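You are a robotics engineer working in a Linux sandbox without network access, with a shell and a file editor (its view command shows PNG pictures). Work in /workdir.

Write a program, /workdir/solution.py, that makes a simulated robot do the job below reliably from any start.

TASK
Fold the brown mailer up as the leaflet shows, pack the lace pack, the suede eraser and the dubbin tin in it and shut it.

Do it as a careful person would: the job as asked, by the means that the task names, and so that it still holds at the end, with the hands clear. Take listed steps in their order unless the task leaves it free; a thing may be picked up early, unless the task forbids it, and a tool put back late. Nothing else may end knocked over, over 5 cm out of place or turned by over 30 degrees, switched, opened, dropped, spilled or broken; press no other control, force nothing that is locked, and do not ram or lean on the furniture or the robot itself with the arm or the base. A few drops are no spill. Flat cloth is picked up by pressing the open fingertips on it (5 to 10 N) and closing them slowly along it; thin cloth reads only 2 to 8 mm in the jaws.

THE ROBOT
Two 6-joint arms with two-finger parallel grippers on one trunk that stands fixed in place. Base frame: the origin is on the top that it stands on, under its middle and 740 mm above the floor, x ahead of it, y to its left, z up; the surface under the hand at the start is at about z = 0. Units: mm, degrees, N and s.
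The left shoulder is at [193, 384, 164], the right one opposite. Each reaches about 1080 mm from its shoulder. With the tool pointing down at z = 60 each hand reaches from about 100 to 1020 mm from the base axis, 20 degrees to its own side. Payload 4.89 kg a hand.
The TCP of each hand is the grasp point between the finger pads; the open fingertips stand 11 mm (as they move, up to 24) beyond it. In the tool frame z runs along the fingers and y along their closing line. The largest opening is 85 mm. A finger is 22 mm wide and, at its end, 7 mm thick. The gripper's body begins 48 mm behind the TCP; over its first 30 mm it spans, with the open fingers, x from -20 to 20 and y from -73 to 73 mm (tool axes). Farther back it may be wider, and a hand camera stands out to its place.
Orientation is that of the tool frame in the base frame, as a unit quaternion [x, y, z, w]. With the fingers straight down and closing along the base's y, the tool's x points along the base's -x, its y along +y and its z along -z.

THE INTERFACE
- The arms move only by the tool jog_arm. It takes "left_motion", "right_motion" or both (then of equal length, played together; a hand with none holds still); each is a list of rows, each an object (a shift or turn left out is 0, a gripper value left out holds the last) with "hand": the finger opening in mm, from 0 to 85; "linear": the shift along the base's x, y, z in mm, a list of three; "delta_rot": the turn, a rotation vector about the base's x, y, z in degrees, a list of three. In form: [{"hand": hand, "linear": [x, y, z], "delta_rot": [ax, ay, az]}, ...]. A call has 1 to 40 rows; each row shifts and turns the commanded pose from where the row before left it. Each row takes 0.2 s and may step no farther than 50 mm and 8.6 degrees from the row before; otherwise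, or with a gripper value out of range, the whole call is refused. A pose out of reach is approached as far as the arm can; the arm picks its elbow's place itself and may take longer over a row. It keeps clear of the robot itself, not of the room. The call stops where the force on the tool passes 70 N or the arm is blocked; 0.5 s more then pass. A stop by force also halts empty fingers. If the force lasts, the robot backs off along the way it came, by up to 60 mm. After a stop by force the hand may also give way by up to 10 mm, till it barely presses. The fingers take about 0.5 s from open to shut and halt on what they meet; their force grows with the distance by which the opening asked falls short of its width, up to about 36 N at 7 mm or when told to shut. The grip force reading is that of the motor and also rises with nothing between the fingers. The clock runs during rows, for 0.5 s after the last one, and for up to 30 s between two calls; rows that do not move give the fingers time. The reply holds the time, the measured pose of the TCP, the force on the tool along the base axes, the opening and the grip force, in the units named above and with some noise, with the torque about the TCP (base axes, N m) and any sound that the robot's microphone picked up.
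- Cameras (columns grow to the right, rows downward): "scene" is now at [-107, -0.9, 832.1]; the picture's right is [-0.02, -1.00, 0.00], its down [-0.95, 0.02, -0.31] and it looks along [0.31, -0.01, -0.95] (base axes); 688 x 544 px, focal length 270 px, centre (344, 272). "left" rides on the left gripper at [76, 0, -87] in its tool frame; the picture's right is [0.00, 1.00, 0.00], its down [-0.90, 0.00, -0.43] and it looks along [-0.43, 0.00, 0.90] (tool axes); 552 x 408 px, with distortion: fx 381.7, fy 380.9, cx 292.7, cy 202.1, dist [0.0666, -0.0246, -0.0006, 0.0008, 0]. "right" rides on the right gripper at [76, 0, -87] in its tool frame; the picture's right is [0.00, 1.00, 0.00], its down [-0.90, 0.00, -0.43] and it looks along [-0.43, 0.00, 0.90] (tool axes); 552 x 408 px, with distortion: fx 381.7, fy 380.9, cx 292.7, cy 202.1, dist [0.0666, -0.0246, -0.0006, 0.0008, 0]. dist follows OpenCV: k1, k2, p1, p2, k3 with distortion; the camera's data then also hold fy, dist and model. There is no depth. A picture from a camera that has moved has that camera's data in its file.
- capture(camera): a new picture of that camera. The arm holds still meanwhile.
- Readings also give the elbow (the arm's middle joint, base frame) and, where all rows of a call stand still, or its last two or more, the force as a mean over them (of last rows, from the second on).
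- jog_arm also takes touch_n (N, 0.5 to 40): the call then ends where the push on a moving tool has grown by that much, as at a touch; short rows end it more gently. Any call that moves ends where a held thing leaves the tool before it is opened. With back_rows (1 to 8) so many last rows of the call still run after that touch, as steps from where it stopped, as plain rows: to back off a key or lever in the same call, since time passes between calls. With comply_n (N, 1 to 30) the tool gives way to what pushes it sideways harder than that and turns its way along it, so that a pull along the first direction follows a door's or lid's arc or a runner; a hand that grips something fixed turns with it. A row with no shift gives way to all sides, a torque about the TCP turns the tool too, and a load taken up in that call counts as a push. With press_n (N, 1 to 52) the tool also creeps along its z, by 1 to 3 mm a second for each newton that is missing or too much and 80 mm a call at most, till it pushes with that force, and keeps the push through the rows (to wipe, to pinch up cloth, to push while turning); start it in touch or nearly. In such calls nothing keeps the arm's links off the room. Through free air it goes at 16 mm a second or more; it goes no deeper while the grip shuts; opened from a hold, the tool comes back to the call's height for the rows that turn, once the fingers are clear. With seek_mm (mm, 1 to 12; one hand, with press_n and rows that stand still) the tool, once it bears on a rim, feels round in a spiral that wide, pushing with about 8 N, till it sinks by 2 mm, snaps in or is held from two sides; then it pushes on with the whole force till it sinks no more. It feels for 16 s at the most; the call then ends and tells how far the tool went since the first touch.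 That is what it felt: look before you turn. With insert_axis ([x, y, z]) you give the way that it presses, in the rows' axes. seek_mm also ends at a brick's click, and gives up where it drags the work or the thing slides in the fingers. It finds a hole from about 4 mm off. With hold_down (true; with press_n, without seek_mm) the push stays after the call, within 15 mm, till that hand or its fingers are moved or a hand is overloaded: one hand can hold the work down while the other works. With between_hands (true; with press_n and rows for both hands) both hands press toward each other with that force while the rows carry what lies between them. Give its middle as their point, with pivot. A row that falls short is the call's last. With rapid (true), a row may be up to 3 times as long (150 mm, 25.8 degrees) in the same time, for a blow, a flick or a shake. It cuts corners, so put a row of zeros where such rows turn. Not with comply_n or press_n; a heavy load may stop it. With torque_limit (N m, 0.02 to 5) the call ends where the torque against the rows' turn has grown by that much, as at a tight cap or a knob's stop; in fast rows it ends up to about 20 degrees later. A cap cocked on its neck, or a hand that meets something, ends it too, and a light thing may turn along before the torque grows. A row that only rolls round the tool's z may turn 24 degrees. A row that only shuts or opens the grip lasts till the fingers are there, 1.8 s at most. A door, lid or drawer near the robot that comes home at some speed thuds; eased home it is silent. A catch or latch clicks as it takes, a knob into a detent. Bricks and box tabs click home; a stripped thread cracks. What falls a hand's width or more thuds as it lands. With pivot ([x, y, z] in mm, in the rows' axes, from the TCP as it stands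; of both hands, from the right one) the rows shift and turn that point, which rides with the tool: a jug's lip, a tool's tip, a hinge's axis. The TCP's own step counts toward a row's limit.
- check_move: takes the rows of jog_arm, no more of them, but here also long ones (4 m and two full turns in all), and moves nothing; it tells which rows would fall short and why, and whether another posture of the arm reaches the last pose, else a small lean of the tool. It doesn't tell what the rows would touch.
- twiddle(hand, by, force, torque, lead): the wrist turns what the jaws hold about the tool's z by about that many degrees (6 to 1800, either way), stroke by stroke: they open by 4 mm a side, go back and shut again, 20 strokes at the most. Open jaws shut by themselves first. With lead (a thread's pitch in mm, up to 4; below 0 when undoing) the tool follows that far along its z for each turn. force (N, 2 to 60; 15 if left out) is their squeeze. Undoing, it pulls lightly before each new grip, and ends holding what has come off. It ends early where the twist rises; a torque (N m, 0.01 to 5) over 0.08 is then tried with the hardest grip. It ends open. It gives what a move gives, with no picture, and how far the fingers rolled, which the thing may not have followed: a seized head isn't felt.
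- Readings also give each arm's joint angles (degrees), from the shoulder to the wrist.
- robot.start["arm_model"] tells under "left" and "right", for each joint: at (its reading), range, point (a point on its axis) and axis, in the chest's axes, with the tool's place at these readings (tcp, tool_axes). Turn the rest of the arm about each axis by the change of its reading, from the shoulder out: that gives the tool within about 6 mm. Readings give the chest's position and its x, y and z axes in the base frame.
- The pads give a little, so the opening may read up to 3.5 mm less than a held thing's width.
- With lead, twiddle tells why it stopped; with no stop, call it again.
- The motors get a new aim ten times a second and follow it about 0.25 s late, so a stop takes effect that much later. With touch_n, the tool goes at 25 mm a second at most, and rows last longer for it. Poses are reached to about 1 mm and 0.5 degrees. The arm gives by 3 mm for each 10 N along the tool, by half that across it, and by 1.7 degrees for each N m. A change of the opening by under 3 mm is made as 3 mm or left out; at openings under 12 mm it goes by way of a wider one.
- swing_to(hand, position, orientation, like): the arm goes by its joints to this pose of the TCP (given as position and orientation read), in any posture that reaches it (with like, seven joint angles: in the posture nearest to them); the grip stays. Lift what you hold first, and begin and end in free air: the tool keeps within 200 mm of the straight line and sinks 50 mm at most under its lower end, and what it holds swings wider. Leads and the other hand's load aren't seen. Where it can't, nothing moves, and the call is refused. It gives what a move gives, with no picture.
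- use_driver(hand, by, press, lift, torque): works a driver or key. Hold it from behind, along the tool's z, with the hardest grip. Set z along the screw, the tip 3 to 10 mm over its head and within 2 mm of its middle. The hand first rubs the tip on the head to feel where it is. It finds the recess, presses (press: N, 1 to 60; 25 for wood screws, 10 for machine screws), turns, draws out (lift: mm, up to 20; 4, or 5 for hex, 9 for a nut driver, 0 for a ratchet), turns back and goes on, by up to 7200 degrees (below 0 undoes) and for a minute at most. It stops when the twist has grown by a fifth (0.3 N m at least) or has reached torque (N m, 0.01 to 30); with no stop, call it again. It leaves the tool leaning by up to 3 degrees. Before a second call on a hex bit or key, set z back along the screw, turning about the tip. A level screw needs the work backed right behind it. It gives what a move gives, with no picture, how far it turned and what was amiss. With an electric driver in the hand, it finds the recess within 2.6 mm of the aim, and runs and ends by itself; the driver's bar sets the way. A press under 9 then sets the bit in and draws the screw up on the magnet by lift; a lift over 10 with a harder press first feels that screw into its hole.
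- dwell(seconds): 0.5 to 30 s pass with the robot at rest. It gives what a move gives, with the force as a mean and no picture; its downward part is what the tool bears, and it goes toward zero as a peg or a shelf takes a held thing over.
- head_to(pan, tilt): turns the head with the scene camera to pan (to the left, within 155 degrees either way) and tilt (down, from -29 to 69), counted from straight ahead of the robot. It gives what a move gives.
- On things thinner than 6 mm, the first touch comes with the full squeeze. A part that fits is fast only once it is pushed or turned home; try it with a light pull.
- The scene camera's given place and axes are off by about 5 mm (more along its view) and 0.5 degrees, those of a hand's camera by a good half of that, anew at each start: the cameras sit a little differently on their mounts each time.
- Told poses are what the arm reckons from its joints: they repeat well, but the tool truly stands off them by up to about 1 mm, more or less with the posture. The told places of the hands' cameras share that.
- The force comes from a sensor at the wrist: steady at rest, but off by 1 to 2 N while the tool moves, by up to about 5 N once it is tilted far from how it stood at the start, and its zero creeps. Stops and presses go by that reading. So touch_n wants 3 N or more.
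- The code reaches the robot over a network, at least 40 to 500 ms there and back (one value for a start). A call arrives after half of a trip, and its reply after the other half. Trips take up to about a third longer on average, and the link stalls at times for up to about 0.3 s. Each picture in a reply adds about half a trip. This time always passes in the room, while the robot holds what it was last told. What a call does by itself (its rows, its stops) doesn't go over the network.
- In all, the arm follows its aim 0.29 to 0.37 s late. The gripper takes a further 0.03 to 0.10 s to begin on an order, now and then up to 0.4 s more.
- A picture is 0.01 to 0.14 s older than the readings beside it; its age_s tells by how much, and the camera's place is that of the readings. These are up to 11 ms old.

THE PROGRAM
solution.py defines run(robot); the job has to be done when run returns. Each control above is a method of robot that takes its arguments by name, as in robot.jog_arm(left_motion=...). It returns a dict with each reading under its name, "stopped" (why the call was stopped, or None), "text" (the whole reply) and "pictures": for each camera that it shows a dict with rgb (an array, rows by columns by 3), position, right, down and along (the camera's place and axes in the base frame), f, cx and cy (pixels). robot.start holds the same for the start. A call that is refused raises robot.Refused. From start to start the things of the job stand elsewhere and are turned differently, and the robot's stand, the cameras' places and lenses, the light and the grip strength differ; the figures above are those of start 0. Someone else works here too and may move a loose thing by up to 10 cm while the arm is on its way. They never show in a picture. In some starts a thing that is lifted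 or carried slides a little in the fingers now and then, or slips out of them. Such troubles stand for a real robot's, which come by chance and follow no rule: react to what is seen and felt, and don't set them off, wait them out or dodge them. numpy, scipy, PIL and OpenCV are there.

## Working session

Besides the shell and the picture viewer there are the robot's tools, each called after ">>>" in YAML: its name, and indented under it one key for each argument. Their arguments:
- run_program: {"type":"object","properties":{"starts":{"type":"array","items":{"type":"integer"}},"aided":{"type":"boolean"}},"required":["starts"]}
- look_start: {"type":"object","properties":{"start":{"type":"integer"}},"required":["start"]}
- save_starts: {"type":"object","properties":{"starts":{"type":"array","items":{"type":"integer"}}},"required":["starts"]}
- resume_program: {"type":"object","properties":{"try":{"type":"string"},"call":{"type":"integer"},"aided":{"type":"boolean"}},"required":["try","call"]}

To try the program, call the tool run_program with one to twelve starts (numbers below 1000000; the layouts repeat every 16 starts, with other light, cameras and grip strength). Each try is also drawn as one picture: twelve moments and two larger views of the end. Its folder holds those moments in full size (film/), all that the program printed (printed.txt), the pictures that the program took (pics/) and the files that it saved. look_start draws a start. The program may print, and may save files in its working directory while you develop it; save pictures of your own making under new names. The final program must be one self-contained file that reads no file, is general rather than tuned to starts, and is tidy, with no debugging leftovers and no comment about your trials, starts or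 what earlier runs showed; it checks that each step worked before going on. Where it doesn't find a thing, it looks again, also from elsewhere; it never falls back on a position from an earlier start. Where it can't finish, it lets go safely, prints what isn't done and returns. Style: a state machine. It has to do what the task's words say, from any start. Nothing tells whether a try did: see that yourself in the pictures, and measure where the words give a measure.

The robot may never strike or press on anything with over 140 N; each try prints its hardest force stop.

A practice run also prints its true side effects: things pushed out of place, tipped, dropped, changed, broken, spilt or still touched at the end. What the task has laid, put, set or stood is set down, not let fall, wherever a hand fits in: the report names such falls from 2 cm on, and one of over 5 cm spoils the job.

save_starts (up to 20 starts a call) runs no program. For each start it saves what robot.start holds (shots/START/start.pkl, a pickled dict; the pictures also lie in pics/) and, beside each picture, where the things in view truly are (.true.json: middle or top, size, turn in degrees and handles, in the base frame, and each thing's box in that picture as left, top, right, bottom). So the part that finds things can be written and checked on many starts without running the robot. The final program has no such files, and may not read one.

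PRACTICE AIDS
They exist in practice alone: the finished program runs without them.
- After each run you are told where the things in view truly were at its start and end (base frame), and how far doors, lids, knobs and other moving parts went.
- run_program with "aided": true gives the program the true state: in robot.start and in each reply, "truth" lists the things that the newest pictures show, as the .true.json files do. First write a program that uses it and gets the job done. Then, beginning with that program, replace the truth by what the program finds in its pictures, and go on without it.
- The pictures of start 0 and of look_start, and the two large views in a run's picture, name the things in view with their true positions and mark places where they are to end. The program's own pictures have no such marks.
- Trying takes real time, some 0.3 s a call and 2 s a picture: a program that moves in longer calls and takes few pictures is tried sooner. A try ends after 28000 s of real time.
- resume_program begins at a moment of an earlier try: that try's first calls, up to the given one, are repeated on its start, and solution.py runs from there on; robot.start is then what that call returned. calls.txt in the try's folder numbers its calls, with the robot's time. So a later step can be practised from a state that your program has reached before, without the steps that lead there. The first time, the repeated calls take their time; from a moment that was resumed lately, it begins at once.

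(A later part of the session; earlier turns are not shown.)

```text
truly, parts that move: door lever turns from 0 (shut) to 40 (open) degrees: -0 at the start, -0 to -0 on the way, -0 at the end; brown mailer tuck flap turns from 90 (shut) to 0 (open) degrees: -0 at the start, -1.4 to 7.4 on the way, 0.4 at the end; brown mailer left lid wing turns from 90 (shut) to 0 (open) degrees: 0 at the start, -1.4 to 0 on the way, -1 at the end; brown mailer lid turns from 90 (shut) to 0 (open) degrees: -0 at the start, -0.2 to 16.8 on the way, 2.9 at the end; brown mailer right lid wing turns from 90 (shut) to 0 (open) degrees: 0 at the start, 0 to 0 on the way, 0 at the end; brown mailer left back ear turns from 90 (shut) to 0 (open) degrees: 0 at the start, -30.4 to 90 on the way, 89.4 at the end; brown mailer back wall turns from 90 (shut) to 0 (open) degrees: -0 at the start, -0 to 149.7 on the way, 89.4 at the end; brown mailer right back ear turns from 90 (shut) to 0 (open) degrees: 0 at the start, -30.4 to 165.4 on the way, 89.5 at the end
[0] ! layout 4 {('squeeze', -1): [3, 4], 'dubbin tin': 0.43}
[387] Trying to pack the dubbin tin: SABOTAGE, dropped.
[399] Trying to pack the dubbin tin: the dubbin tin is not in sight.
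[408] Trying to pack the dubbin tin: the dubbin tin is not in sight.
[417] Trying to pack the dubbin tin: the dubbin tin is not in sight.
[426] Trying to pack the dubbin tin: the dubbin tin is not in sight.
[435] Trying to pack the dubbin tin: the dubbin tin is not in sight.
[444] Trying to pack the dubbin tin: the dubbin tin is not in sight.
[454] Trying to pack the dubbin tin: the dubbin tin is not in sight.
[463] Trying to pack the dubbin tin: the dubbin tin is not in sight.
[465] Stopping: 9 tries to pack the dubbin tin were not enough.
[465] Not done: pack the dubbin tin, fold the left wing, fold the right wing, fold the tuck flap, tuck the lid in, press the lid home.

start 165: the program ran to its end; ended at 1235 s after 517 calls; force stops 0; side effects: none; picture: runs/060_start165/film.png
truly, at the start (base frame, mm): brown mailer middle [149.0, -125.0, 2.0], turned -92.0 degrees; lace pack middle [188.0, 251.0, 12.0], turned -84.0 degrees; brown mailer inside top [153.0, -125.0, 3.0], turned -92.0 degrees; suede eraser middle [133.0, 243.0, 12.0], turned -79.0 degrees; dubbin tin middle [65.0, 233.0, 13.0], turned -82.0 degrees; mailer leaflet middle [586.0, -92.0, 133.0], turned -86.0 degrees; orange t-shirt middle [351.0, 300.0, 30.0], its own corners (two of the hem, then the upper outer ends) [[274.0, 321.0, 2.0], [340.0, 271.0, 4.0], [339.0, 214.0, 1.0], [296.0, 389.0, 1.0]], the middle of its top edge [450.0, 275.0, 9.0], 18% lying open; brown mailer tuck flap middle [409.0, -133.0, 2.0], turned to -0.0 degrees (shut 90.0, open 0.0); brown mailer left lid wing middle [327.0, -25.0, 2.0], turned to 0.0 degrees (shut 90.0, open 0.0); brown mailer lid middle [325.0, -130.0, 2.0], turned to -0.0 degrees (shut 90.0, open 0.0); brown mailer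 left back ear middle [240.0, -20.0, 2.0], turned to 0.0 degrees (shut 90.0, open 0.0); brown mailer back wall middle [238.0, -127.0, 2.0], turned to -0.0 degrees (shut 90.0, open 0.0); brown mailer right lid wing middle [321.0, -235.0, 2.0], turned to 0.0 degrees (shut 90.0, open 0.0)
truly, at the end (base frame, mm): orange t-shirt middle [351.0, 300.0, 30.0], its own corners (two of the hem, then the upper outer ends) [[274.0, 321.0, 2.0], [340.0, 271.0, 4.0], [339.0, 214.0, 1.0], [296.0, 389.0, 1.0]], the middle of its top edge [450.0, 275.0, 9.0], 18% lying open; brown mailer left wall top middle [308.0, 64.0, 77.0], turned to 88.0 degrees (shut 90.0, open 0.0); brown mailer left outer wall middle [307.0, 67.0, 39.0], turned to 89.6 degrees (shut 90.0, open 0.0); brown mailer left inner wall middle [308.0, 60.0, 40.0], turned to 91.4 degrees (shut 90.0, open 0.0); yellow t-shirt middle [317.0, -507.0, 30.0], its own corners (two of the hem, then the upper outer ends) [[283.0, -579.0, 2.0], [343.0, -523.0, 4.0], [399.0, -533.0, 1.0], [220.0, -545.0, 1.0]], the middle of its top edge [359.0, -414.0, 9.0], 18% lying open; brown mailer right wall top middle [330.0, -105.0, 77.0], turned to 89.1 degrees (shut 90.0, open 0.0); brown mailer lid middle [319.0, -21.0, 74.0], turned to 91.5 degrees (shut 90.0, open 0.0); brown mailer right outer wall middle [331.0, -109.0, 39.0], turned to 89.6 degrees (shut 90.0, open 0.0); brown mailer right lid wing middle [332.0, -97.0, 47.0], turned to 89.5 degrees (shut 90.0, open 0.0); brown mailer back wall middle [369.0, -14.0, 39.0], turned to 91.0 degrees (shut 90.0, open 0.0); goods tray middle [120.0, 242.0, 6.0], turned -82.0 degrees; brown mailer tuck flap middle [270.0, -27.0, 38.0], turned to 88.2 degrees (shut 90.0, open 0.0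); brown mailer front wall middle [267.0, -28.0, 39.0], turned to 89.3 degrees (shut 90.0, open 0.0); folded blue t-shirt middle [571.0, -503.0, 31.0], turned -89.0 degrees; mailer leaflet middle [586.0, -92.0, 133.0], turned -86.0 degrees; folded teal t-shirt middle [579.0, -498.0, 10.0], turned -91.0 degrees
truly, parts that move: brown mailer tuck flap turns from 90 (shut) to 0 (open) degrees: -0 at the start, -0.3 to 118.7 on the way, 88.2 at the end; brown mailer left lid wing turns from 90 (shut) to 0 (open) degrees: 0 at the start, -0.1 to 172 on the way, 89.3 at the end; brown mailer lid turns from 90 (shut) to 0 (open) degrees: -0 at the start, -16.9 to 91.5 on the way, 91.5 at the end; brown mailer left back ear turns from 90 (shut) to 0 (open) degrees: 0 at the start, -30.5 to 90 on the way, 89.5 at the end; brown mailer back wall turns from 90 (shut) to 0 (open) degrees: -0 at the start, -0 to 149.9 on the way, 91 at the end; brown mailer right lid wing turns from 90 (shut) to 0 (open) degrees: 0 at the start, -0.1 to 172 on the way, 89.5 at the end; brown mailer left outer wall turns from 90 (shut) to 0 (open) degrees: -0 at the start, -0.2 to 90.3 on the way, 89.6 at the end; brown mailer left wall top turns from 90 (shut) to 0 (open) degrees: 0 at the start, -0.1 to 91.9 on the way, 88 at the end
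[0] ! layout 5 {('squeeze', -1): 5, ('squeeze', 1): 4, 'lace pack': 0.43}
[365] Trying to pack the lace pack: SABOTAGE, dropped.
[512] !   lid z 74.6
[516] !   repeats {'lift the lid off the table': 2, 'make room round the mailer': 2, 'lock the left wall': 2, 'lock the right wall': 2, 'pack the lace pack': 2}

start 166: the program ran to its end; ended at 1220 s after 525 calls; force stops 0; side effects: none; picture: runs/060_start166/film.png
truly, at the start (base frame, mm): brown mailer middle [167.0, -70.0, 2.0], turned -126.0 degrees; lace pack middle [173.0, 254.0, 12.0], turned -86.0 degrees; brown mailer inside top [171.0, -73.0, 3.0], turned -126.0 degrees; suede eraser middle [117.0, 248.0, 12.0], turned -81.0 degrees; dubbin tin middle [50.0, 241.0, 13.0], turned -84.0 degrees; door lever middle [664.0, 661.0, 281.0], turned to -0.0 degrees (shut 0.0, open 40.0); mailer leaflet middle [570.0, -106.0, 133.0], turned -105.0 degrees; brown mailer left inner wall middle [288.0, 98.0, 2.0], turned to 0.0 degrees (shut 90.0, open 0.0); orange t-shirt middle [351.0, 300.0, 30.0], its own corners (two of the hem, then the upper outer ends) [[274.0, 321.0, 2.0], [340.0, 271.0, 4.0], [339.0, 214.0, 1.0], [296.0, 389.0, 1.0]], the middle of its top edge [450.0, 275.0, 9.0], 18% lying open; brown mailer left wall top middle [264.0, 65.0, 2.0], turned to 0.0 degrees (shut 90.0, open 0.0); brown mailer left lid wing middle [371.0, -87.0, 2.0], turned to 0.0 degrees (shut 90.0, open 0.0); brown mailer left back ear middle [301.0, -34.0, 2.0], turned to 0.0 degrees (shut 90.0, open 0.0); brown mailer left outer wall middle [241.0, 32.0, 2.0], turned to -0.0 degrees (shut 90.0, open 0.0); brown mailer lid middle [311.0, -173.0, 2.0], turned to -0.0 degrees (shut 90.0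, open 0.0); brown mailer left front ear middle [159.0, 68.0, 2.0], turned to -0.0 degrees (shut 90.0, open 0.0); brown mailer back wall middle [240.0, -122.0, 2.0], turned to -0.0 degrees (shut 90.0, open 0.0)
truly, at the end (base frame, mm): orange t-shirt middle [351.0, 300.0, 30.0], its own corners (two of the hem, then the upper outer ends) [[274.0, 321.0, 2.0], [340.0, 271.0, 4.0], [339.0, 214.0, 1.0], [296.0, 389.0, 1.0]], the middle of its top edge [450.0, 275.0, 9.0], 18% lying open; brown mailer left wall top middle [304.0, 65.0, 77.0], turned to 85.1 degrees (shut 90.0, open 0.0); yellow t-shirt middle [317.0, -507.0, 30.0], its own corners (two of the hem, then the upper outer ends) [[283.0, -579.0, 2.0], [343.0, -523.0, 4.0], [399.0, -533.0, 1.0], [220.0, -545.0, 1.0]], the middle of its top edge [359.0, -414.0, 9.0], 18% lying open; brown mailer right wall top middle [330.0, -104.0, 77.0], turned to 90.2 degrees (shut 90.0, open 0.0); brown mailer lid middle [317.0, -19.0, 74.0], turned to 91.5 degrees (shut 90.0, open 0.0); brown mailer right outer wall middle [330.0, -107.0, 39.0], turned to 89.6 degrees (shut 90.0, open 0.0); brown mailer right lid wing middle [331.0, -95.0, 47.0], turned to 89.2 degrees (shut 90.0, open 0.0); brown mailer tuck flap middle [268.0, -27.0, 38.0], turned to 88.2 degrees (shut 90.0, open 0.0); mailer leaflet middle [570.0, -106.0, 133.0], turned -105.0 degrees; brown mailer front wall middle [265.0, -27.0, 39.0], turned to 89.3 degrees (shut 90.0, open 0.0); goods tray middle [105.0, 247.0, 6.0], turned -84.0 degrees; folded blue t-shirt middle [571.0, -503.0, 31.0], turned -89.0 degrees; folded teal t-shirt middle [579.0, -498.0, 10.0], turned -91.0 degrees
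truly, parts that move: door lever turns from 0 (shut) to 40 (open) degrees: -0 at the start, -0 to -0 on the way, -0 at the end; brown mailer left inner wall turns from 90 (shut) to 0 (open) degrees: 0 at the start, 0 to 109.9 on the way, 94.3 at the end; brown mailer left wall top turns from 90 (shut) to 0 (open) degrees: 0 at the start, 0 to 92 on the way, 85.1 at the end; brown mailer left lid wing turns from 90 (shut) to 0 (open) degrees: 0 at the start, 0 to 172 on the way, 90.4 at the end; brown mailer left back ear turns from 90 (shut) to 0 (open) degrees: 0 at the start, -30.7 to 90 on the way, 89.5 at the end; brown mailer left outer wall turns from 90 (shut) to 0 (open) degrees: -0 at the start, -0.2 to 90.3 on the way, 89.7 at the end; brown mailer lid turns from 90 (shut) to 0 (open) degrees: -0 at the start, -17.1 to 91.5 on the way, 91.5 at the end; brown mailer left front ear turns from 90 (shut) to 0 (open) degrees: -0 at the start, -37.2 to 172 on the way, 89.5 at the end
[0] ! layout 6 {('squeeze', -1): 4, 'dubbin tin': 0.2}
[397] Trying to pack the dubbin tin: SABOTAGE, dropped.
[520] !   lid z 74.0
[524] !   repeats {'make room round the mailer': 3, 'lock the left wall': 2, 'set the box ready': 2, 'pack the dubbin tin': 3}

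start 167: the program ran to its end; ended at 924 s after 375 calls; force stops 1, the hardest at 70 N; side effects: none; picture: runs/060_start167/film.png
truly, at the start (base frame, mm): brown mailer middle [109.0, -130.0, 2.0], turned -95.0 degrees; lace pack middle [161.0, 284.0, 12.0], turned -90.0 degrees; suede eraser middle [105.0, 282.0, 12.0], turned -85.0 degrees; dubbin tin middle [37.0, 280.0, 13.0], turned -88.0 degrees; mailer leaflet middle [600.0, -126.0, 133.0], turned -92.0 degrees; brown mailer tuck flap middle [368.0, -152.0, 2.0], turned to -0.0 degrees (shut 90.0, open 0.0); door lever middle [664.0, 661.0, 281.0], turned to -0.0 degrees (shut 0.0, open 40.0); brown mailer lid middle [285.0, -145.0, 2.0], turned to -0.0 degrees (shut 90.0, open 0.0); brown mailer left back ear middle [205.0, -30.0, 2.0], turned to 0.0 degrees (shut 90.0, open 0.0); door middle [664.0, 950.0, 259.0], turned to 0.0 degrees (shut 0.0, open 100.0); orange t-shirt middle [351.0, 300.0, 30.0], its own corners (two of the hem, then the upper outer ends) [[274.0, 321.0, 2.0], [340.0, 271.0, 4.0], [339.0, 214.0, 1.0], [296.0, 389.0, 1.0]], the middle of its top edge [450.0, 275.0, 9.0], 18% lying open
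truly, at the end (base frame, mm): brown mailer middle [281.0, -84.0, 2.0], turned -93.0 degrees; lace pack middle [161.0, 284.0, 12.0], turned -90.0 degrees; brown mailer inside top [285.0, -84.0, 3.0], turned -93.0 degrees; suede eraser middle [105.0, 282.0, 12.0], turned -85.0 degrees; dubbin tin middle [37.0, 280.0, 13.0], turned -88.0 degrees; brown mailer right lid wing middle [343.0, -192.0, 124.0], turned to 0.0 degrees (shut 90.0, open 0.0); brown mailer tuck flap middle [358.0, -88.0, 209.0], turned to 1.2 degrees (shut 90.0, open 0.0); orange t-shirt middle [351.0, 300.0, 30.0], its own corners (two of the hem, then the upper outer ends) [[274.0, 321.0, 2.0], [340.0, 271.0, 4.0], [339.0, 214.0, 1.0], [296.0, 389.0, 1.0]], the middle of its top edge [450.0, 275.0, 9.0], 18% lying open; brown mailer lid middle [349.0, -87.0, 125.0], turned to 1.3 degrees (shut 90.0, open 0.0); brown mailer right back ear middle [313.0, -181.0, 40.0], turned to 61.6 degrees (shut 90.0, open 0.0); brown mailer right inner wall middle [270.0, -290.0, 2.0], turned to 0.0 degrees (shut 90.0, open 0.0); yellow t-shirt middle [317.0, -507.0, 30.0], its own corners (two of the hem, then the upper outer ends) [[283.0, -579.0, 2.0], [343.0, -523.0, 4.0], [399.0, -533.0, 1.0], [220.0, -545.0, 1.0]], the middle of its top edge [359.0, -414.0, 9.0], 18% lying open; brown mailer right wall top middle [272.0, -250.0, 2.0], turned to 0.1 degrees (shut 90.0, open 0.0); brown mailer right front ear middle [246.0, -167.0, 39.0], turned to 88.9 degrees (shut 90.0, open 0.0); brown mailer right outer wall middle [274.0, -210.0, 2.0], turned to 0.1 degrees (shut 90.0, open 0.0); brown mailer left outer wall middle [287.0, 30.0, 29.0], turned to 47.8 degrees (shut 90.0, open 0.0)
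truly, parts that move: brown mailer tuck flap turns from 90 (shut) to 0 (open) degrees: -0 at the start, -0.5 to 3.7 on the way, 1.2 at the end; door lever turns from 0 (shut) to 40 (open) degrees: -0 at the start, -0 to -0 on the way, -0 at the end; brown mailer lid turns from 90 (shut) to 0 (open) degrees: -0 at the start, -1 to 8.7 on the way, 1.3 at the end; brown mailer left back ear turns from 90 (shut) to 0 (open) degrees: 0 at the start, -29.9 to 115.9 on the way, 78.7 at the end; door turns from 0 (shut) to 100 (open) degrees: 0 at the start, 0 to 0 on the way, 0 at the end; brown mailer left outer wall turns from 90 (shut) to 0 (open) degrees: -0 at the start, -0.2 to 90.3 on the way, 47.8 at the end; brown mailer left wall top turns from 90 (shut) to 0 (open) degrees: 0 at the start, -2.6 to 93.4 on the way, 23.9 at the end; brown mailer left inner wall turns from 90 (shut) to 0 (open) degrees: 0 at the start, -0.2 to 120.9 on the way, 72.6 at the end
[0] ! layout 7 {('squeeze', -1): [4, 'old'], 'lace pack': 0.7}
[25] ! [25] stop: stopped in row 10 (right hand): the force on the tool passed its limit
[25] Trying to lift the lid off the table: the left arm stopped in row 10 (right hand): the force on the tool passed its limit at 70 N (the readings are from after the stop); the commanded pose is now the measured one.
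[216] Trying to lock the left wall: the wall is stuck between the jaws.
[374] Stopping: 7 tries to lock the left wall were not enough.
[374] Not done: lock the left wall, tuck the right back ear in, start the right wall, set the right wall within reach, lock the right wall, set the box ready, pack the lace pack, pack the suede eraser, pack the dubbin tin, set the box ready, fold the left wing, fold the right wing, fold the tuck flap, tuck the lid in, press the lid home.

start 170: the program ran to its end; ended at 1205 s after 476 calls; force stops 0; side effects: none; picture: runs/060_start170/film.png
truly, at the start (base frame, mm): brown mailer middle [101.0, -147.0, 2.0], turned -99.0 degrees; lace pack middle [164.0, 253.0, 12.0], turned -97.0 degrees; brown mailer inside top [105.0, -148.0, 3.0], turned -99.0 degrees; suede eraser middle [109.0, 258.0, 12.0], turned -92.0 degrees; dubbin tin middle [41.0, 264.0, 13.0], turned -95.0 degrees; door lever middle [664.0, 661.0, 281.0], turned to -0.0 degrees (shut 0.0, open 40.0); mailer leaflet middle [597.0, -6.0, 133.0], turned -84.0 degrees; brown mailer left lid wing middle [291.0, -73.0, 2.0], turned to 0.0 degrees (shut 90.0, open 0.0); orange t-shirt middle [351.0, 300.0, 30.0], its own corners (two of the hem, then the upper outer ends) [[274.0, 321.0, 2.0], [340.0, 271.0, 4.0], [339.0, 214.0, 1.0], [296.0, 389.0, 1.0]], the middle of its top edge [450.0, 275.0, 9.0], 18% lying open; brown mailer left back ear middle [205.0, -55.0, 2.0], turned to 0.0 degrees (shut 90.0, open 0.0); door middle [664.0, 950.0, 259.0], turned to 0.0 degrees (shut 0.0, open 100.0); brown mailer left inner wall middle [134.0, 57.0, 2.0], turned to 0.0 degrees (shut 90.0, open 0.0); brown mailer tuck flap middle [358.0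, -189.0, 2.0], turned to -0.0 degrees (shut 90.0, open 0.0); brown mailer left wall top middle [128.0, 17.0, 2.0], turned to 0.0 degrees (shut 90.0, open 0.0); brown mailer lid middle [275.0, -176.0, 2.0], turned to -0.0 degrees (shut 90.0, open 0.0); brown mailer left outer wall middle [121.0, -23.0, 2.0], turned to -0.0 degrees (shut 90.0, open 0.0)
truly, at the end (base frame, mm): orange t-shirt middle [351.0, 300.0, 30.0], its own corners (two of the hem, then the upper outer ends) [[274.0, 321.0, 2.0], [340.0, 271.0, 4.0], [339.0, 214.0, 1.0], [296.0, 389.0, 1.0]], the middle of its top edge [450.0, 275.0, 9.0], 18% lying open; brown mailer left wall top middle [309.0, 66.0, 76.0], turned to 93.8 degrees (shut 90.0, open 0.0); brown mailer left lid wing middle [313.0, 58.0, 47.0], turned to 90.0 degrees (shut 90.0, open 0.0); brown mailer left outer wall middle [309.0, 69.0, 39.0], turned to 89.7 degrees (shut 90.0, open 0.0); yellow t-shirt middle [317.0, -507.0, 30.0], its own corners (two of the hem, then the upper outer ends) [[283.0, -579.0, 2.0], [343.0, -523.0, 4.0], [399.0, -533.0, 1.0], [220.0, -545.0, 1.0]], the middle of its top edge [359.0, -414.0, 9.0], 18% lying open; brown mailer right wall top middle [335.0, -102.0, 76.0], turned to 93.9 degrees (shut 90.0, open 0.0); brown mailer lid middle [322.0, -18.0, 74.0], turned to 91.5 degrees (shut 90.0, open 0.0); brown mailer right outer wall middle [335.0, -106.0, 39.0], turned to 89.7 degrees (shut 90.0, open 0.0); brown mailer right lid wing middle [336.0, -94.0, 47.0], turned to 89.9 degrees (shut 90.0, open 0.0); brown mailer right inner wall middle [334.0, -99.0, 39.0], turned to 85.6 degrees (shut 90.0, open 0.0); brown mailer back wall middle [372.0, -11.0, 39.0], turned to 91.0 degrees (shut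 90.0, open 0.0); brown mailer tuck flap middle [274.0, -25.0, 38.0], turned to 88.2 degrees (shut 90.0, open 0.0); brown mailer front wall middle [271.0, -26.0, 39.0], turned to 89.3 degrees (shut 90.0, open 0.0); folded blue t-shirt middle [571.0, -503.0, 31.0], turned -89.0 degrees; goods tray middle [97.0, 259.0, 6.0], turned -95.0 degrees; folded teal t-shirt middle [579.0, -498.0, 10.0], turned -91.0 degrees
truly, parts that move: door lever turns from 0 (shut) to 40 (open) degrees: -0 at the start, -0 to -0 on the way, -0 at the end; brown mailer left lid wing turns from 90 (shut) to 0 (open) degrees: 0 at the start, 0 to 172 on the way, 90 at the end; brown mailer left back ear turns from 90 (shut) to 0 (open) degrees: 0 at the start, -32.1 to 90 on the way, 89.5 at the end; door turns from 0 (shut) to 100 (open) degrees: 0 at the start, 0 to 0 on the way, 0 at the end; brown mailer left inner wall turns from 90 (shut) to 0 (open) degrees: 0 at the start, -0.1 to 102.7 on the way, 85.6 at the end; brown mailer tuck flap turns from 90 (shut) to 0 (open) degrees: -0 at the start, -0.1 to 118.2 on the way, 88.2 at the end; brown mailer left wall top turns from 90 (shut) to 0 (open) degrees: 0 at the start, -0.1 to 94.5 on the way, 93.8 at the end; brown mailer lid turns from 90 (shut) to 0 (open) degrees: -0 at the start, -16.2 to 91.5 on the way, 91.5 at the end
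[0] ! layout 10 {('squeeze', -1): [4, 4], 'suede eraser': 0.3}
[348] Trying to pack the suede eraser: SABOTAGE, dropped.
[471] !   lid z 75.1
[475] !   repeats {'make room round the mailer': 3, 'pack the suede eraser': 2}

start 172: the program ran to its end; ended at 1265 s after 490 calls; force stops 0; side effects: none; picture: runs/060_start172/film.png
truly, at the start (base frame, mm): brown mailer middle [170.0, -10.0, 2.0], turned -122.0 degrees; lace pack middle [164.0, 280.0, 12.0], turned -87.0 degrees; brown mailer inside top [174.0, -12.0, 3.0], turned -122.0 degrees; suede eraser middle [108.0, 275.0, 12.0], turned -82.0 degrees; dubbin tin middle [40.0, 268.0, 13.0], turned -85.0 degrees; door lever middle [664.0, 661.0, 281.0], turned to -0.0 degrees (shut 0.0, open 40.0); brown mailer left lid wing middle [374.0, -13.0, 2.0], turned to 0.0 degrees (shut 90.0, open 0.0); brown mailer left back ear middle [301.0, 36.0, 2.0], turned to 0.0 degrees (shut 90.0, open 0.0); mailer leaflet middle [597.0, -64.0, 133.0], turned -84.0 degrees; brown mailer left wall top middle [258.0, 132.0, 2.0], turned to 0.0 degrees (shut 90.0, open 0.0); brown mailer left inner wall middle [279.0, 166.0, 2.0], turned to 0.0 degrees (shut 90.0, open 0.0); brown mailer left outer wall middle [236.0, 97.0, 2.0], turned to -0.0 degrees (shut 90.0, open 0.0); door middle [664.0, 950.0, 259.0], turned to 0.0 degrees (shut 0.0, open 100.0); brown mailer lid middle [320.0, -103.0, 2.0], turned to -0.0 degrees (shut 90.0, open 0.0); brown mailer back wall middle [246.0, -57.0, 2.0], turned to -0.0 degrees (shut 90.0, open 0.0); brown mailer tuck flap middle [391.0, -147.0, 2.0], turned to -0.0 degrees (shut 90.0, open 0.0)
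truly, at the end (base frame, mm): brown mailer middle [315.0, -21.0, 2.0], turned -82.0 degrees; lace pack middle [305.0, 34.0, 11.0], turned -169.0 degrees; brown mailer inside top [318.0, -21.0, 3.0], turned -82.0 degrees; suede eraser middle [294.0, 24.0, 28.0], turned -171.0 degrees; brown mailer left lid wing middle [355.0, 90.0, 125.0], turned to -1.4 degrees (shut 90.0, open 0.0); brown mailer tuck flap middle [370.0, -14.0, 210.0], turned to 1.0 degrees (shut 90.0, open 0.0); orange t-shirt middle [351.0, 300.0, 30.0], its own corners (two of the hem, then the upper outer ends) [[274.0, 321.0, 2.0], [340.0, 271.0, 4.0], [339.0, 214.0, 1.0], [296.0, 389.0, 1.0]], the middle of its top edge [450.0, 275.0, 9.0], 18% lying open; brown mailer right lid wing middle [382.0, -117.0, 125.0], turned to -0.0 degrees (shut 90.0, open 0.0); brown mailer left wall top middle [303.0, 63.0, 77.0], turned to 85.7 degrees (shut 90.0, open 0.0); brown mailer lid middle [368.0, -14.0, 126.0], turned to -1.1 degrees (shut 90.0, open 0.0); brown mailer left outer wall middle [303.0, 67.0, 39.0], turned to 89.6 degrees (shut 90.0, open 0.0); yellow t-shirt middle [317.0, -507.0, 30.0], its own corners (two of the hem, then the upper outer ends) [[283.0, -579.0, 2.0], [343.0, -523.0, 4.0], [399.0, -533.0, 1.0], [220.0, -545.0, 1.0]], the middle of its top edge [359.0, -414.0, 9.0], 18% lying open; brown mailer right wall top middle [326.0, -106.0, 77.0], turned to 89.7 degrees (shut 90.0, open 0.0); brown mailer left front ear middle [275.0, 59.0, 38.0], turned to 89.5 degrees (shut 90.0, open 0.0); brown mailer right outer wall middle [326.0, -109.0, 39.0], turned to 89.6 degrees (shut 90.0, open 0.0); brown mailer right inner wall middle [326.0, -102.0, 40.0], turned to 89.7 degrees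 (shut 90.0, open 0.0)
truly, parts that move: door lever turns from 0 (shut) to 40 (open) degrees: -0 at the start, -0 to -0 on the way, -0 at the end; brown mailer left lid wing turns from 90 (shut) to 0 (open) degrees: 0 at the start, -6 to 0 on the way, -1.4 at the end; brown mailer left back ear turns from 90 (shut) to 0 (open) degrees: 0 at the start, -34.2 to 90 on the way, 89.5 at the end; brown mailer left wall top turns from 90 (shut) to 0 (open) degrees: 0 at the start, -0.1 to 87.5 on the way, 85.7 at the end; brown mailer left inner wall turns from 90 (shut) to 0 (open) degrees: 0 at the start, -0.1 to 110 on the way, 93.7 at the end; brown mailer left outer wall turns from 90 (shut) to 0 (open) degrees: -0 at the start, -0.2 to 90.3 on the way, 89.6 at the end; door turns from 0 (shut) to 100 (open) degrees: 0 at the start, 0 to 0 on the way, 0 at the end; brown mailer lid turns from 90 (shut) to 0 (open) degrees: -0 at the start, -4.4 to 8.4 on the way, -1.1 at the end
[0] ! layout 12 {('squeeze', -1): 4, 'suede eraser': 0.65}
[365] Trying to pack the suede eraser: SABOTAGE, dropped.
[378] Trying to pack the suede eraser: the right arm cannot reach [294.  33.  32.].
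[394] Trying to pack the suede eraser: the right arm cannot reach [300.  24.  32.].
[410] Trying to pack the suede eraser: the right arm cannot reach [302.  21.  32.].
[436] Trying to pack the suede eraser: the right arm cannot reach [288.  14.  32.].
[452] Trying to pack the suede eraser: the right arm cannot reach [291.  20.  32.].
[469] Trying to pack the suede eraser: the right arm cannot reach [294.  27.  32.].
[489] Stopping: 9 tries to pack the suede eraser were not enough.
[489] Not done: pack the suede eraser, pack the dubbin tin, fold the left wing, fold the right wing, fold the tuck flap, tuck the lid in, press the lid home.

start 174: the program ran to its end; ended at 1108 s after 506 calls; force stops 0; side effects: none; picture: runs/060_start174/film.png
truly, at the start (base frame, mm): brown mailer middle [147.0, -128.0, 2.0], turned -128.0 degrees; brown mailer inside top [150.0, -131.0, 3.0], turned -128.0 degrees; dubbin tin middle [65.0, 243.0, 13.0], turned -90.0 degrees; door lever middle [664.0, 661.0, 281.0], turned to -0.0 degrees (shut 0.0, open 40.0); mailer leaflet middle [569.0, -101.0, 133.0], turned -93.0 degrees; brown mailer left lid wing middle [350.0, -152.0, 2.0], turned to 0.0 degrees (shut 90.0, open 0.0); brown mailer left back ear middle [282.0, -96.0, 2.0], turned to 0.0 degrees (shut 90.0, open 0.0); brown mailer left inner wall middle [273.0, 35.0, 2.0], turned to 0.0 degrees (shut 90.0, open 0.0); brown mailer left wall top middle [249.0, 4.0, 2.0], turned to 0.0 degrees (shut 90.0, open 0.0); brown mailer left outer wall middle [224.0, -29.0, 2.0], turned to -0.0 degrees (shut 90.0, open 0.0); brown mailer lid middle [287.0, -236.0, 2.0], turned to -0.0 degrees (shut 90.0, open 0.0); brown mailer tuck flap middle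 [353.0, -287.0, 2.0], turned to -0.0 degrees (shut 90.0, open 0.0); orange t-shirt middle [351.0, 300.0, 30.0], its own corners (two of the hem, then the upper outer ends) [[274.0, 321.0, 2.0], [340.0, 271.0, 4.0], [339.0, 214.0, 1.0], [296.0, 389.0, 1.0]], the middle of its top edge [450.0, 275.0, 9.0], 18% lying open; brown mailer back wall middle [217.0, -183.0, 2.0], turned to -0.0 degrees (shut 90.0, open 0.0); door middle [664.0, 950.0, 259.0], turned to 0.0 degrees (shut 0.0, open 100.0); brown mailer left front ear middle [143.0, 10.0, 2.0], turned to -0.0 degrees (shut 90.0, open 0.0)
truly, at the end (base frame, mm): brown mailer middle [315.0, -20.0, 2.0], turned -82.0 degrees; lace pack middle [312.0, 32.0, 11.0], turned -172.0 degrees; brown mailer inside top [319.0, -19.0, 3.0], turned -82.0 degrees; dubbin tin middle [295.0, -19.0, 12.0], turned -174.0 degrees; brown mailer right lid wing middle [382.0, -116.0, 125.0], turned to -0.0 degrees (shut 90.0, open 0.0); yellow t-shirt middle [317.0, -507.0, 30.0], its own corners (two of the hem, then the upper outer ends) [[283.0, -579.0, 2.0], [343.0, -523.0, 4.0], [399.0, -533.0, 1.0], [220.0, -545.0, 1.0]], the middle of its top edge [359.0, -414.0, 9.0], 18% lying open; brown mailer right wall top middle [327.0, -104.0, 76.0], turned to 92.2 degrees (shut 90.0, open 0.0); brown mailer right outer wall middle [327.0, -108.0, 39.0], turned to 89.6 degrees (shut 90.0, open 0.0); brown mailer lid middle [367.0, -12.0, 127.0], turned to -0.2 degrees (shut 90.0, open 0.0); mailer leaflet middle [569.0, -101.0, 133.0], turned -93.0 degrees; folded blue t-shirt middle [571.0, -503.0, 31.0], turned -89.0 degrees; folded teal t-shirt middle [579.0, -498.0, 10.0], turned -91.0 degrees; brown mailer front wall middle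 [264.0, -27.0, 39.0], turned to 90.3 degrees (shut 90.0, open 0.0); brown mailer back wall middle [366.0, -13.0, 39.0], turned to 89.5 degrees (shut 90.0, open 0.0)
truly, parts that move: door lever turns from 0 (shut) to 40 (open) degrees: -0 at the start, -0 to -0 on the way, -0 at the end; brown mailer left lid wing turns from 90 (shut) to 0 (open) degrees: 0 at the start, 0 to 0 on the way, -0 at the end; brown mailer left back ear turns from 90 (shut) to 0 (open) degrees: 0 at the start, -29.5 to 90 on the way, 89.4 at the end; brown mailer left inner wall turns from 90 (shut) to 0 (open) degrees: 0 at the start, 0 to 110.8 on the way, 91.7 at the end; brown mailer left wall top turns from 90 (shut) to 0 (open) degrees: 0 at the start, -0.1 to 91.9 on the way, 87.8 at the end; brown mailer left outer wall turns from 90 (shut) to 0 (open) degrees: -0 at the start, -0.2 to 90.3 on the way, 89.6 at the end; brown mailer lid turns from 90 (shut) to 0 (open) degrees: -0 at the start, -0.9 to 8.2 on the way, -0.2 at the end; brown mailer tuck flap turns from 90 (shut) to 0 (open) degrees: -0 at the start, -0.7 to 3.5 on the way, 0.1 at the end
[0] ! layout 14 {('squeeze', -1): 3, 'dubbin tin': 0.55}
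[304] Trying to start the right wall: the left hand lost its hold.
[428] Trying to pack the dubbin tin: SABOTAGE, dropped.
[439] Trying to pack the dubbin tin: the dubbin tin is not in sight.
[448] Trying to pack the dubbin tin: the dubbin tin is not in sight.
[457] Trying to pack the dubbin tin: the dubbin tin is not in sight.
[466] Trying to pack the dubbin tin: the dubbin tin is not in sight.
[475] Trying to pack the dubbin tin: the dubbin tin is not in sight.
[485] Trying to pack the dubbin tin: the dubbin tin is not in sight.
[494] Trying to pack the dubbin tin: the dubbin tin is not in sight.
[503] Trying to pack the dubbin tin: the dubbin tin is not in sight.
[505] Stopping: 9 tries to pack the dubbin tin were not enough.
[505] Not done: pack the dubbin tin, fold the left wing, fold the right wing, fold the tuck flap, tuck the lid in, press the lid home.

start 175: the program ran to its end; ended at 1364 s after 583 calls; force stops 1, the hardest at 70 N; side effects: none; picture: runs/060_start175/film.png
truly, at the start (base frame, mm): brown mailer middle [165.0, -76.0, 2.0], turned -104.0 degrees; lace pack middle [183.0, 271.0, 12.0], turned -88.0 degrees; brown mailer inside top [169.0, -77.0, 3.0], turned -104.0 degrees; suede eraser middle [127.0, 267.0, 12.0], turned -83.0 degrees; dubbin tin middle [59.0, 262.0, 13.0], turned -86.0 degrees; door lever middle [664.0, 661.0, 281.0], turned to -0.0 degrees (shut 0.0, open 40.0); mailer leaflet middle [562.0, -31.0, 133.0], turned -86.0 degrees; brown mailer left lid wing middle [361.0, -18.0, 2.0], turned to 0.0 degrees (shut 90.0, open 0.0); brown mailer left back ear middle [277.0, 7.0, 2.0], turned to 0.0 degrees (shut 90.0, open 0.0); brown mailer left inner wall middle [216.0, 124.0, 2.0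], turned to 0.0 degrees (shut 90.0, open 0.0); brown mailer left wall top middle [207.0, 86.0, 2.0], turned to 0.0 degrees (shut 90.0, open 0.0); brown mailer left outer wall middle [196.0, 46.0, 2.0], turned to -0.0 degrees (shut 90.0, open 0.0); brown mailer lid middle [336.0, -120.0, 2.0], turned to -0.0 degrees (shut 90.0, open 0.0); orange t-shirt middle [351.0, 300.0, 30.0], its own corners (two of the hem, then the upper outer ends) [[274.0, 321.0, 2.0], [340.0, 271.0, 4.0], [339.0, 214.0, 1.0], [296.0, 389.0, 1.0]], the middle of its top edge [450.0, 275.0, 9.0], 18% lying open; brown mailer tuck flap middle [417.0, -140.0, 2.0], turned to -0.0 degrees (shut 90.0, open 0.0); brown mailer back wall middle [252.0, -98.0, 2.0], turned to -0.0 degrees (shut 90.0, open 0.0)
truly, at the end (base frame, mm): orange t-shirt middle [351.0, 300.0, 30.0], its own corners (two of the hem, then the upper outer ends) [[274.0, 321.0, 2.0], [340.0, 271.0, 4.0], [339.0, 214.0, 1.0], [296.0, 389.0, 1.0]], the middle of its top edge [450.0, 275.0, 9.0], 18% lying open; brown mailer left wall top middle [307.0, 66.0, 77.0], turned to 90.1 degrees (shut 90.0, open 0.0); brown mailer left outer wall middle [307.0, 69.0, 39.0], turned to 89.6 degrees (shut 90.0, open 0.0); brown mailer left inner wall middle [308.0, 62.0, 40.0], turned to 89.3 degrees (shut 90.0, open 0.0); yellow t-shirt middle [317.0, -507.0, 30.0], its own corners (two of the hem, then the upper outer ends) [[283.0, -579.0, 2.0], [343.0, -523.0, 4.0], [399.0, -533.0, 1.0], [220.0, -545.0, 1.0]], the middle of its top edge [359.0, -414.0, 9.0], 18% lying open; brown mailer right wall top middle [334.0, -103.0, 77.0], turned to 88.8 degrees (shut 90.0, open 0.0); brown mailer lid middle [321.0, -18.0, 74.0], turned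 to 91.5 degrees (shut 90.0, open 0.0); brown mailer right outer wall middle [335.0, -106.0, 39.0], turned to 89.6 degrees (shut 90.0, open 0.0); brown mailer right lid wing middle [335.0, -94.0, 47.0], turned to 89.2 degrees (shut 90.0, open 0.0); brown mailer right inner wall middle [333.0, -99.0, 40.0], turned to 90.7 degrees (shut 90.0, open 0.0); brown mailer back wall middle [371.0, -10.0, 39.0], turned to 91.0 degrees (shut 90.0, open 0.0); goods tray middle [115.0, 266.0, 6.0], turned -86.0 degrees; brown mailer tuck flap middle [272.0, -26.0, 38.0], turned to 88.2 degrees (shut 90.0, open 0.0); brown mailer front wall middle [269.0, -27.0, 39.0], turned to 89.3 degrees (shut 90.0, open 0.0); folded blue t-shirt middle [571.0, -503.0, 31.0], turned -89.0 degrees; folded teal t-shirt middle [579.0, -498.0, 10.0], turned -91.0 degrees
truly, parts that move: door lever turns from 0 (shut) to 40 (open) degrees: -0 at the start, -0 to -0 on the way, -0 at the end; brown mailer left lid wing turns from 90 (shut) to 0 (open) degrees: 0 at the start, -2.2 to 172 on the way, 89.3 at the end; brown mailer left back ear turns from 90 (shut) to 0 (open) degrees: 0 at the start, -30.1 to 90 on the way, 89.5 at the end; brown mailer left inner wall turns from 90 (shut) to 0 (open) degrees: 0 at the start, 0 to 109.6 on the way, 89.3 at the end; brown mailer left wall top turns from 90 (shut) to 0 (open) degrees: 0 at the start, 0 to 92.7 on the way, 90.1 at the end; brown mailer left outer wall turns from 90 (shut) to 0 (open) degrees: -0 at the start, -0.2 to 90.3 on the way, 89.6 at the end; brown mailer lid turns from 90 (shut) to 0 (open) degrees: -0 at the start, -15.6 to 91.5 on the way, 91.5 at the end; brown mailer tuck flap turns from 90 (shut) to 0 (open) degrees: -0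 at the start, -0.6 to 120 on the way, 88.2 at the end
[0] ! layout 15 {('squeeze', -1): 3, ('squeeze', 1): 3, 'lace pack': 0.55}
[361] Trying to pack the lace pack: SABOTAGE, dropped.
[375] Trying to pack the lace pack: the lace pack has been moved.
[389] Trying to pack the lace pack: the lace pack has been moved.
[403] Trying to pack the lace pack: the lace pack has been moved.
[417] Trying to pack the lace pack: the lace pack has been moved.
[426] ! [426] stop: stopped in row 16 (right hand): the force on the tool passed its limit
[426] Trying to pack the lace pack: the right arm stopped in row 16 (right hand): the force on the tool passed its limit at 70 N (the readings are from after the stop); the commanded pose is now the measured one.
[578] !   lid z 74.3
[582] !   repeats {'make room round the mailer': 3, 'lock the left wall': 2, 'lock the right wall': 2, 'set the box ready': 2, 'pack the lace pack': 7}
```

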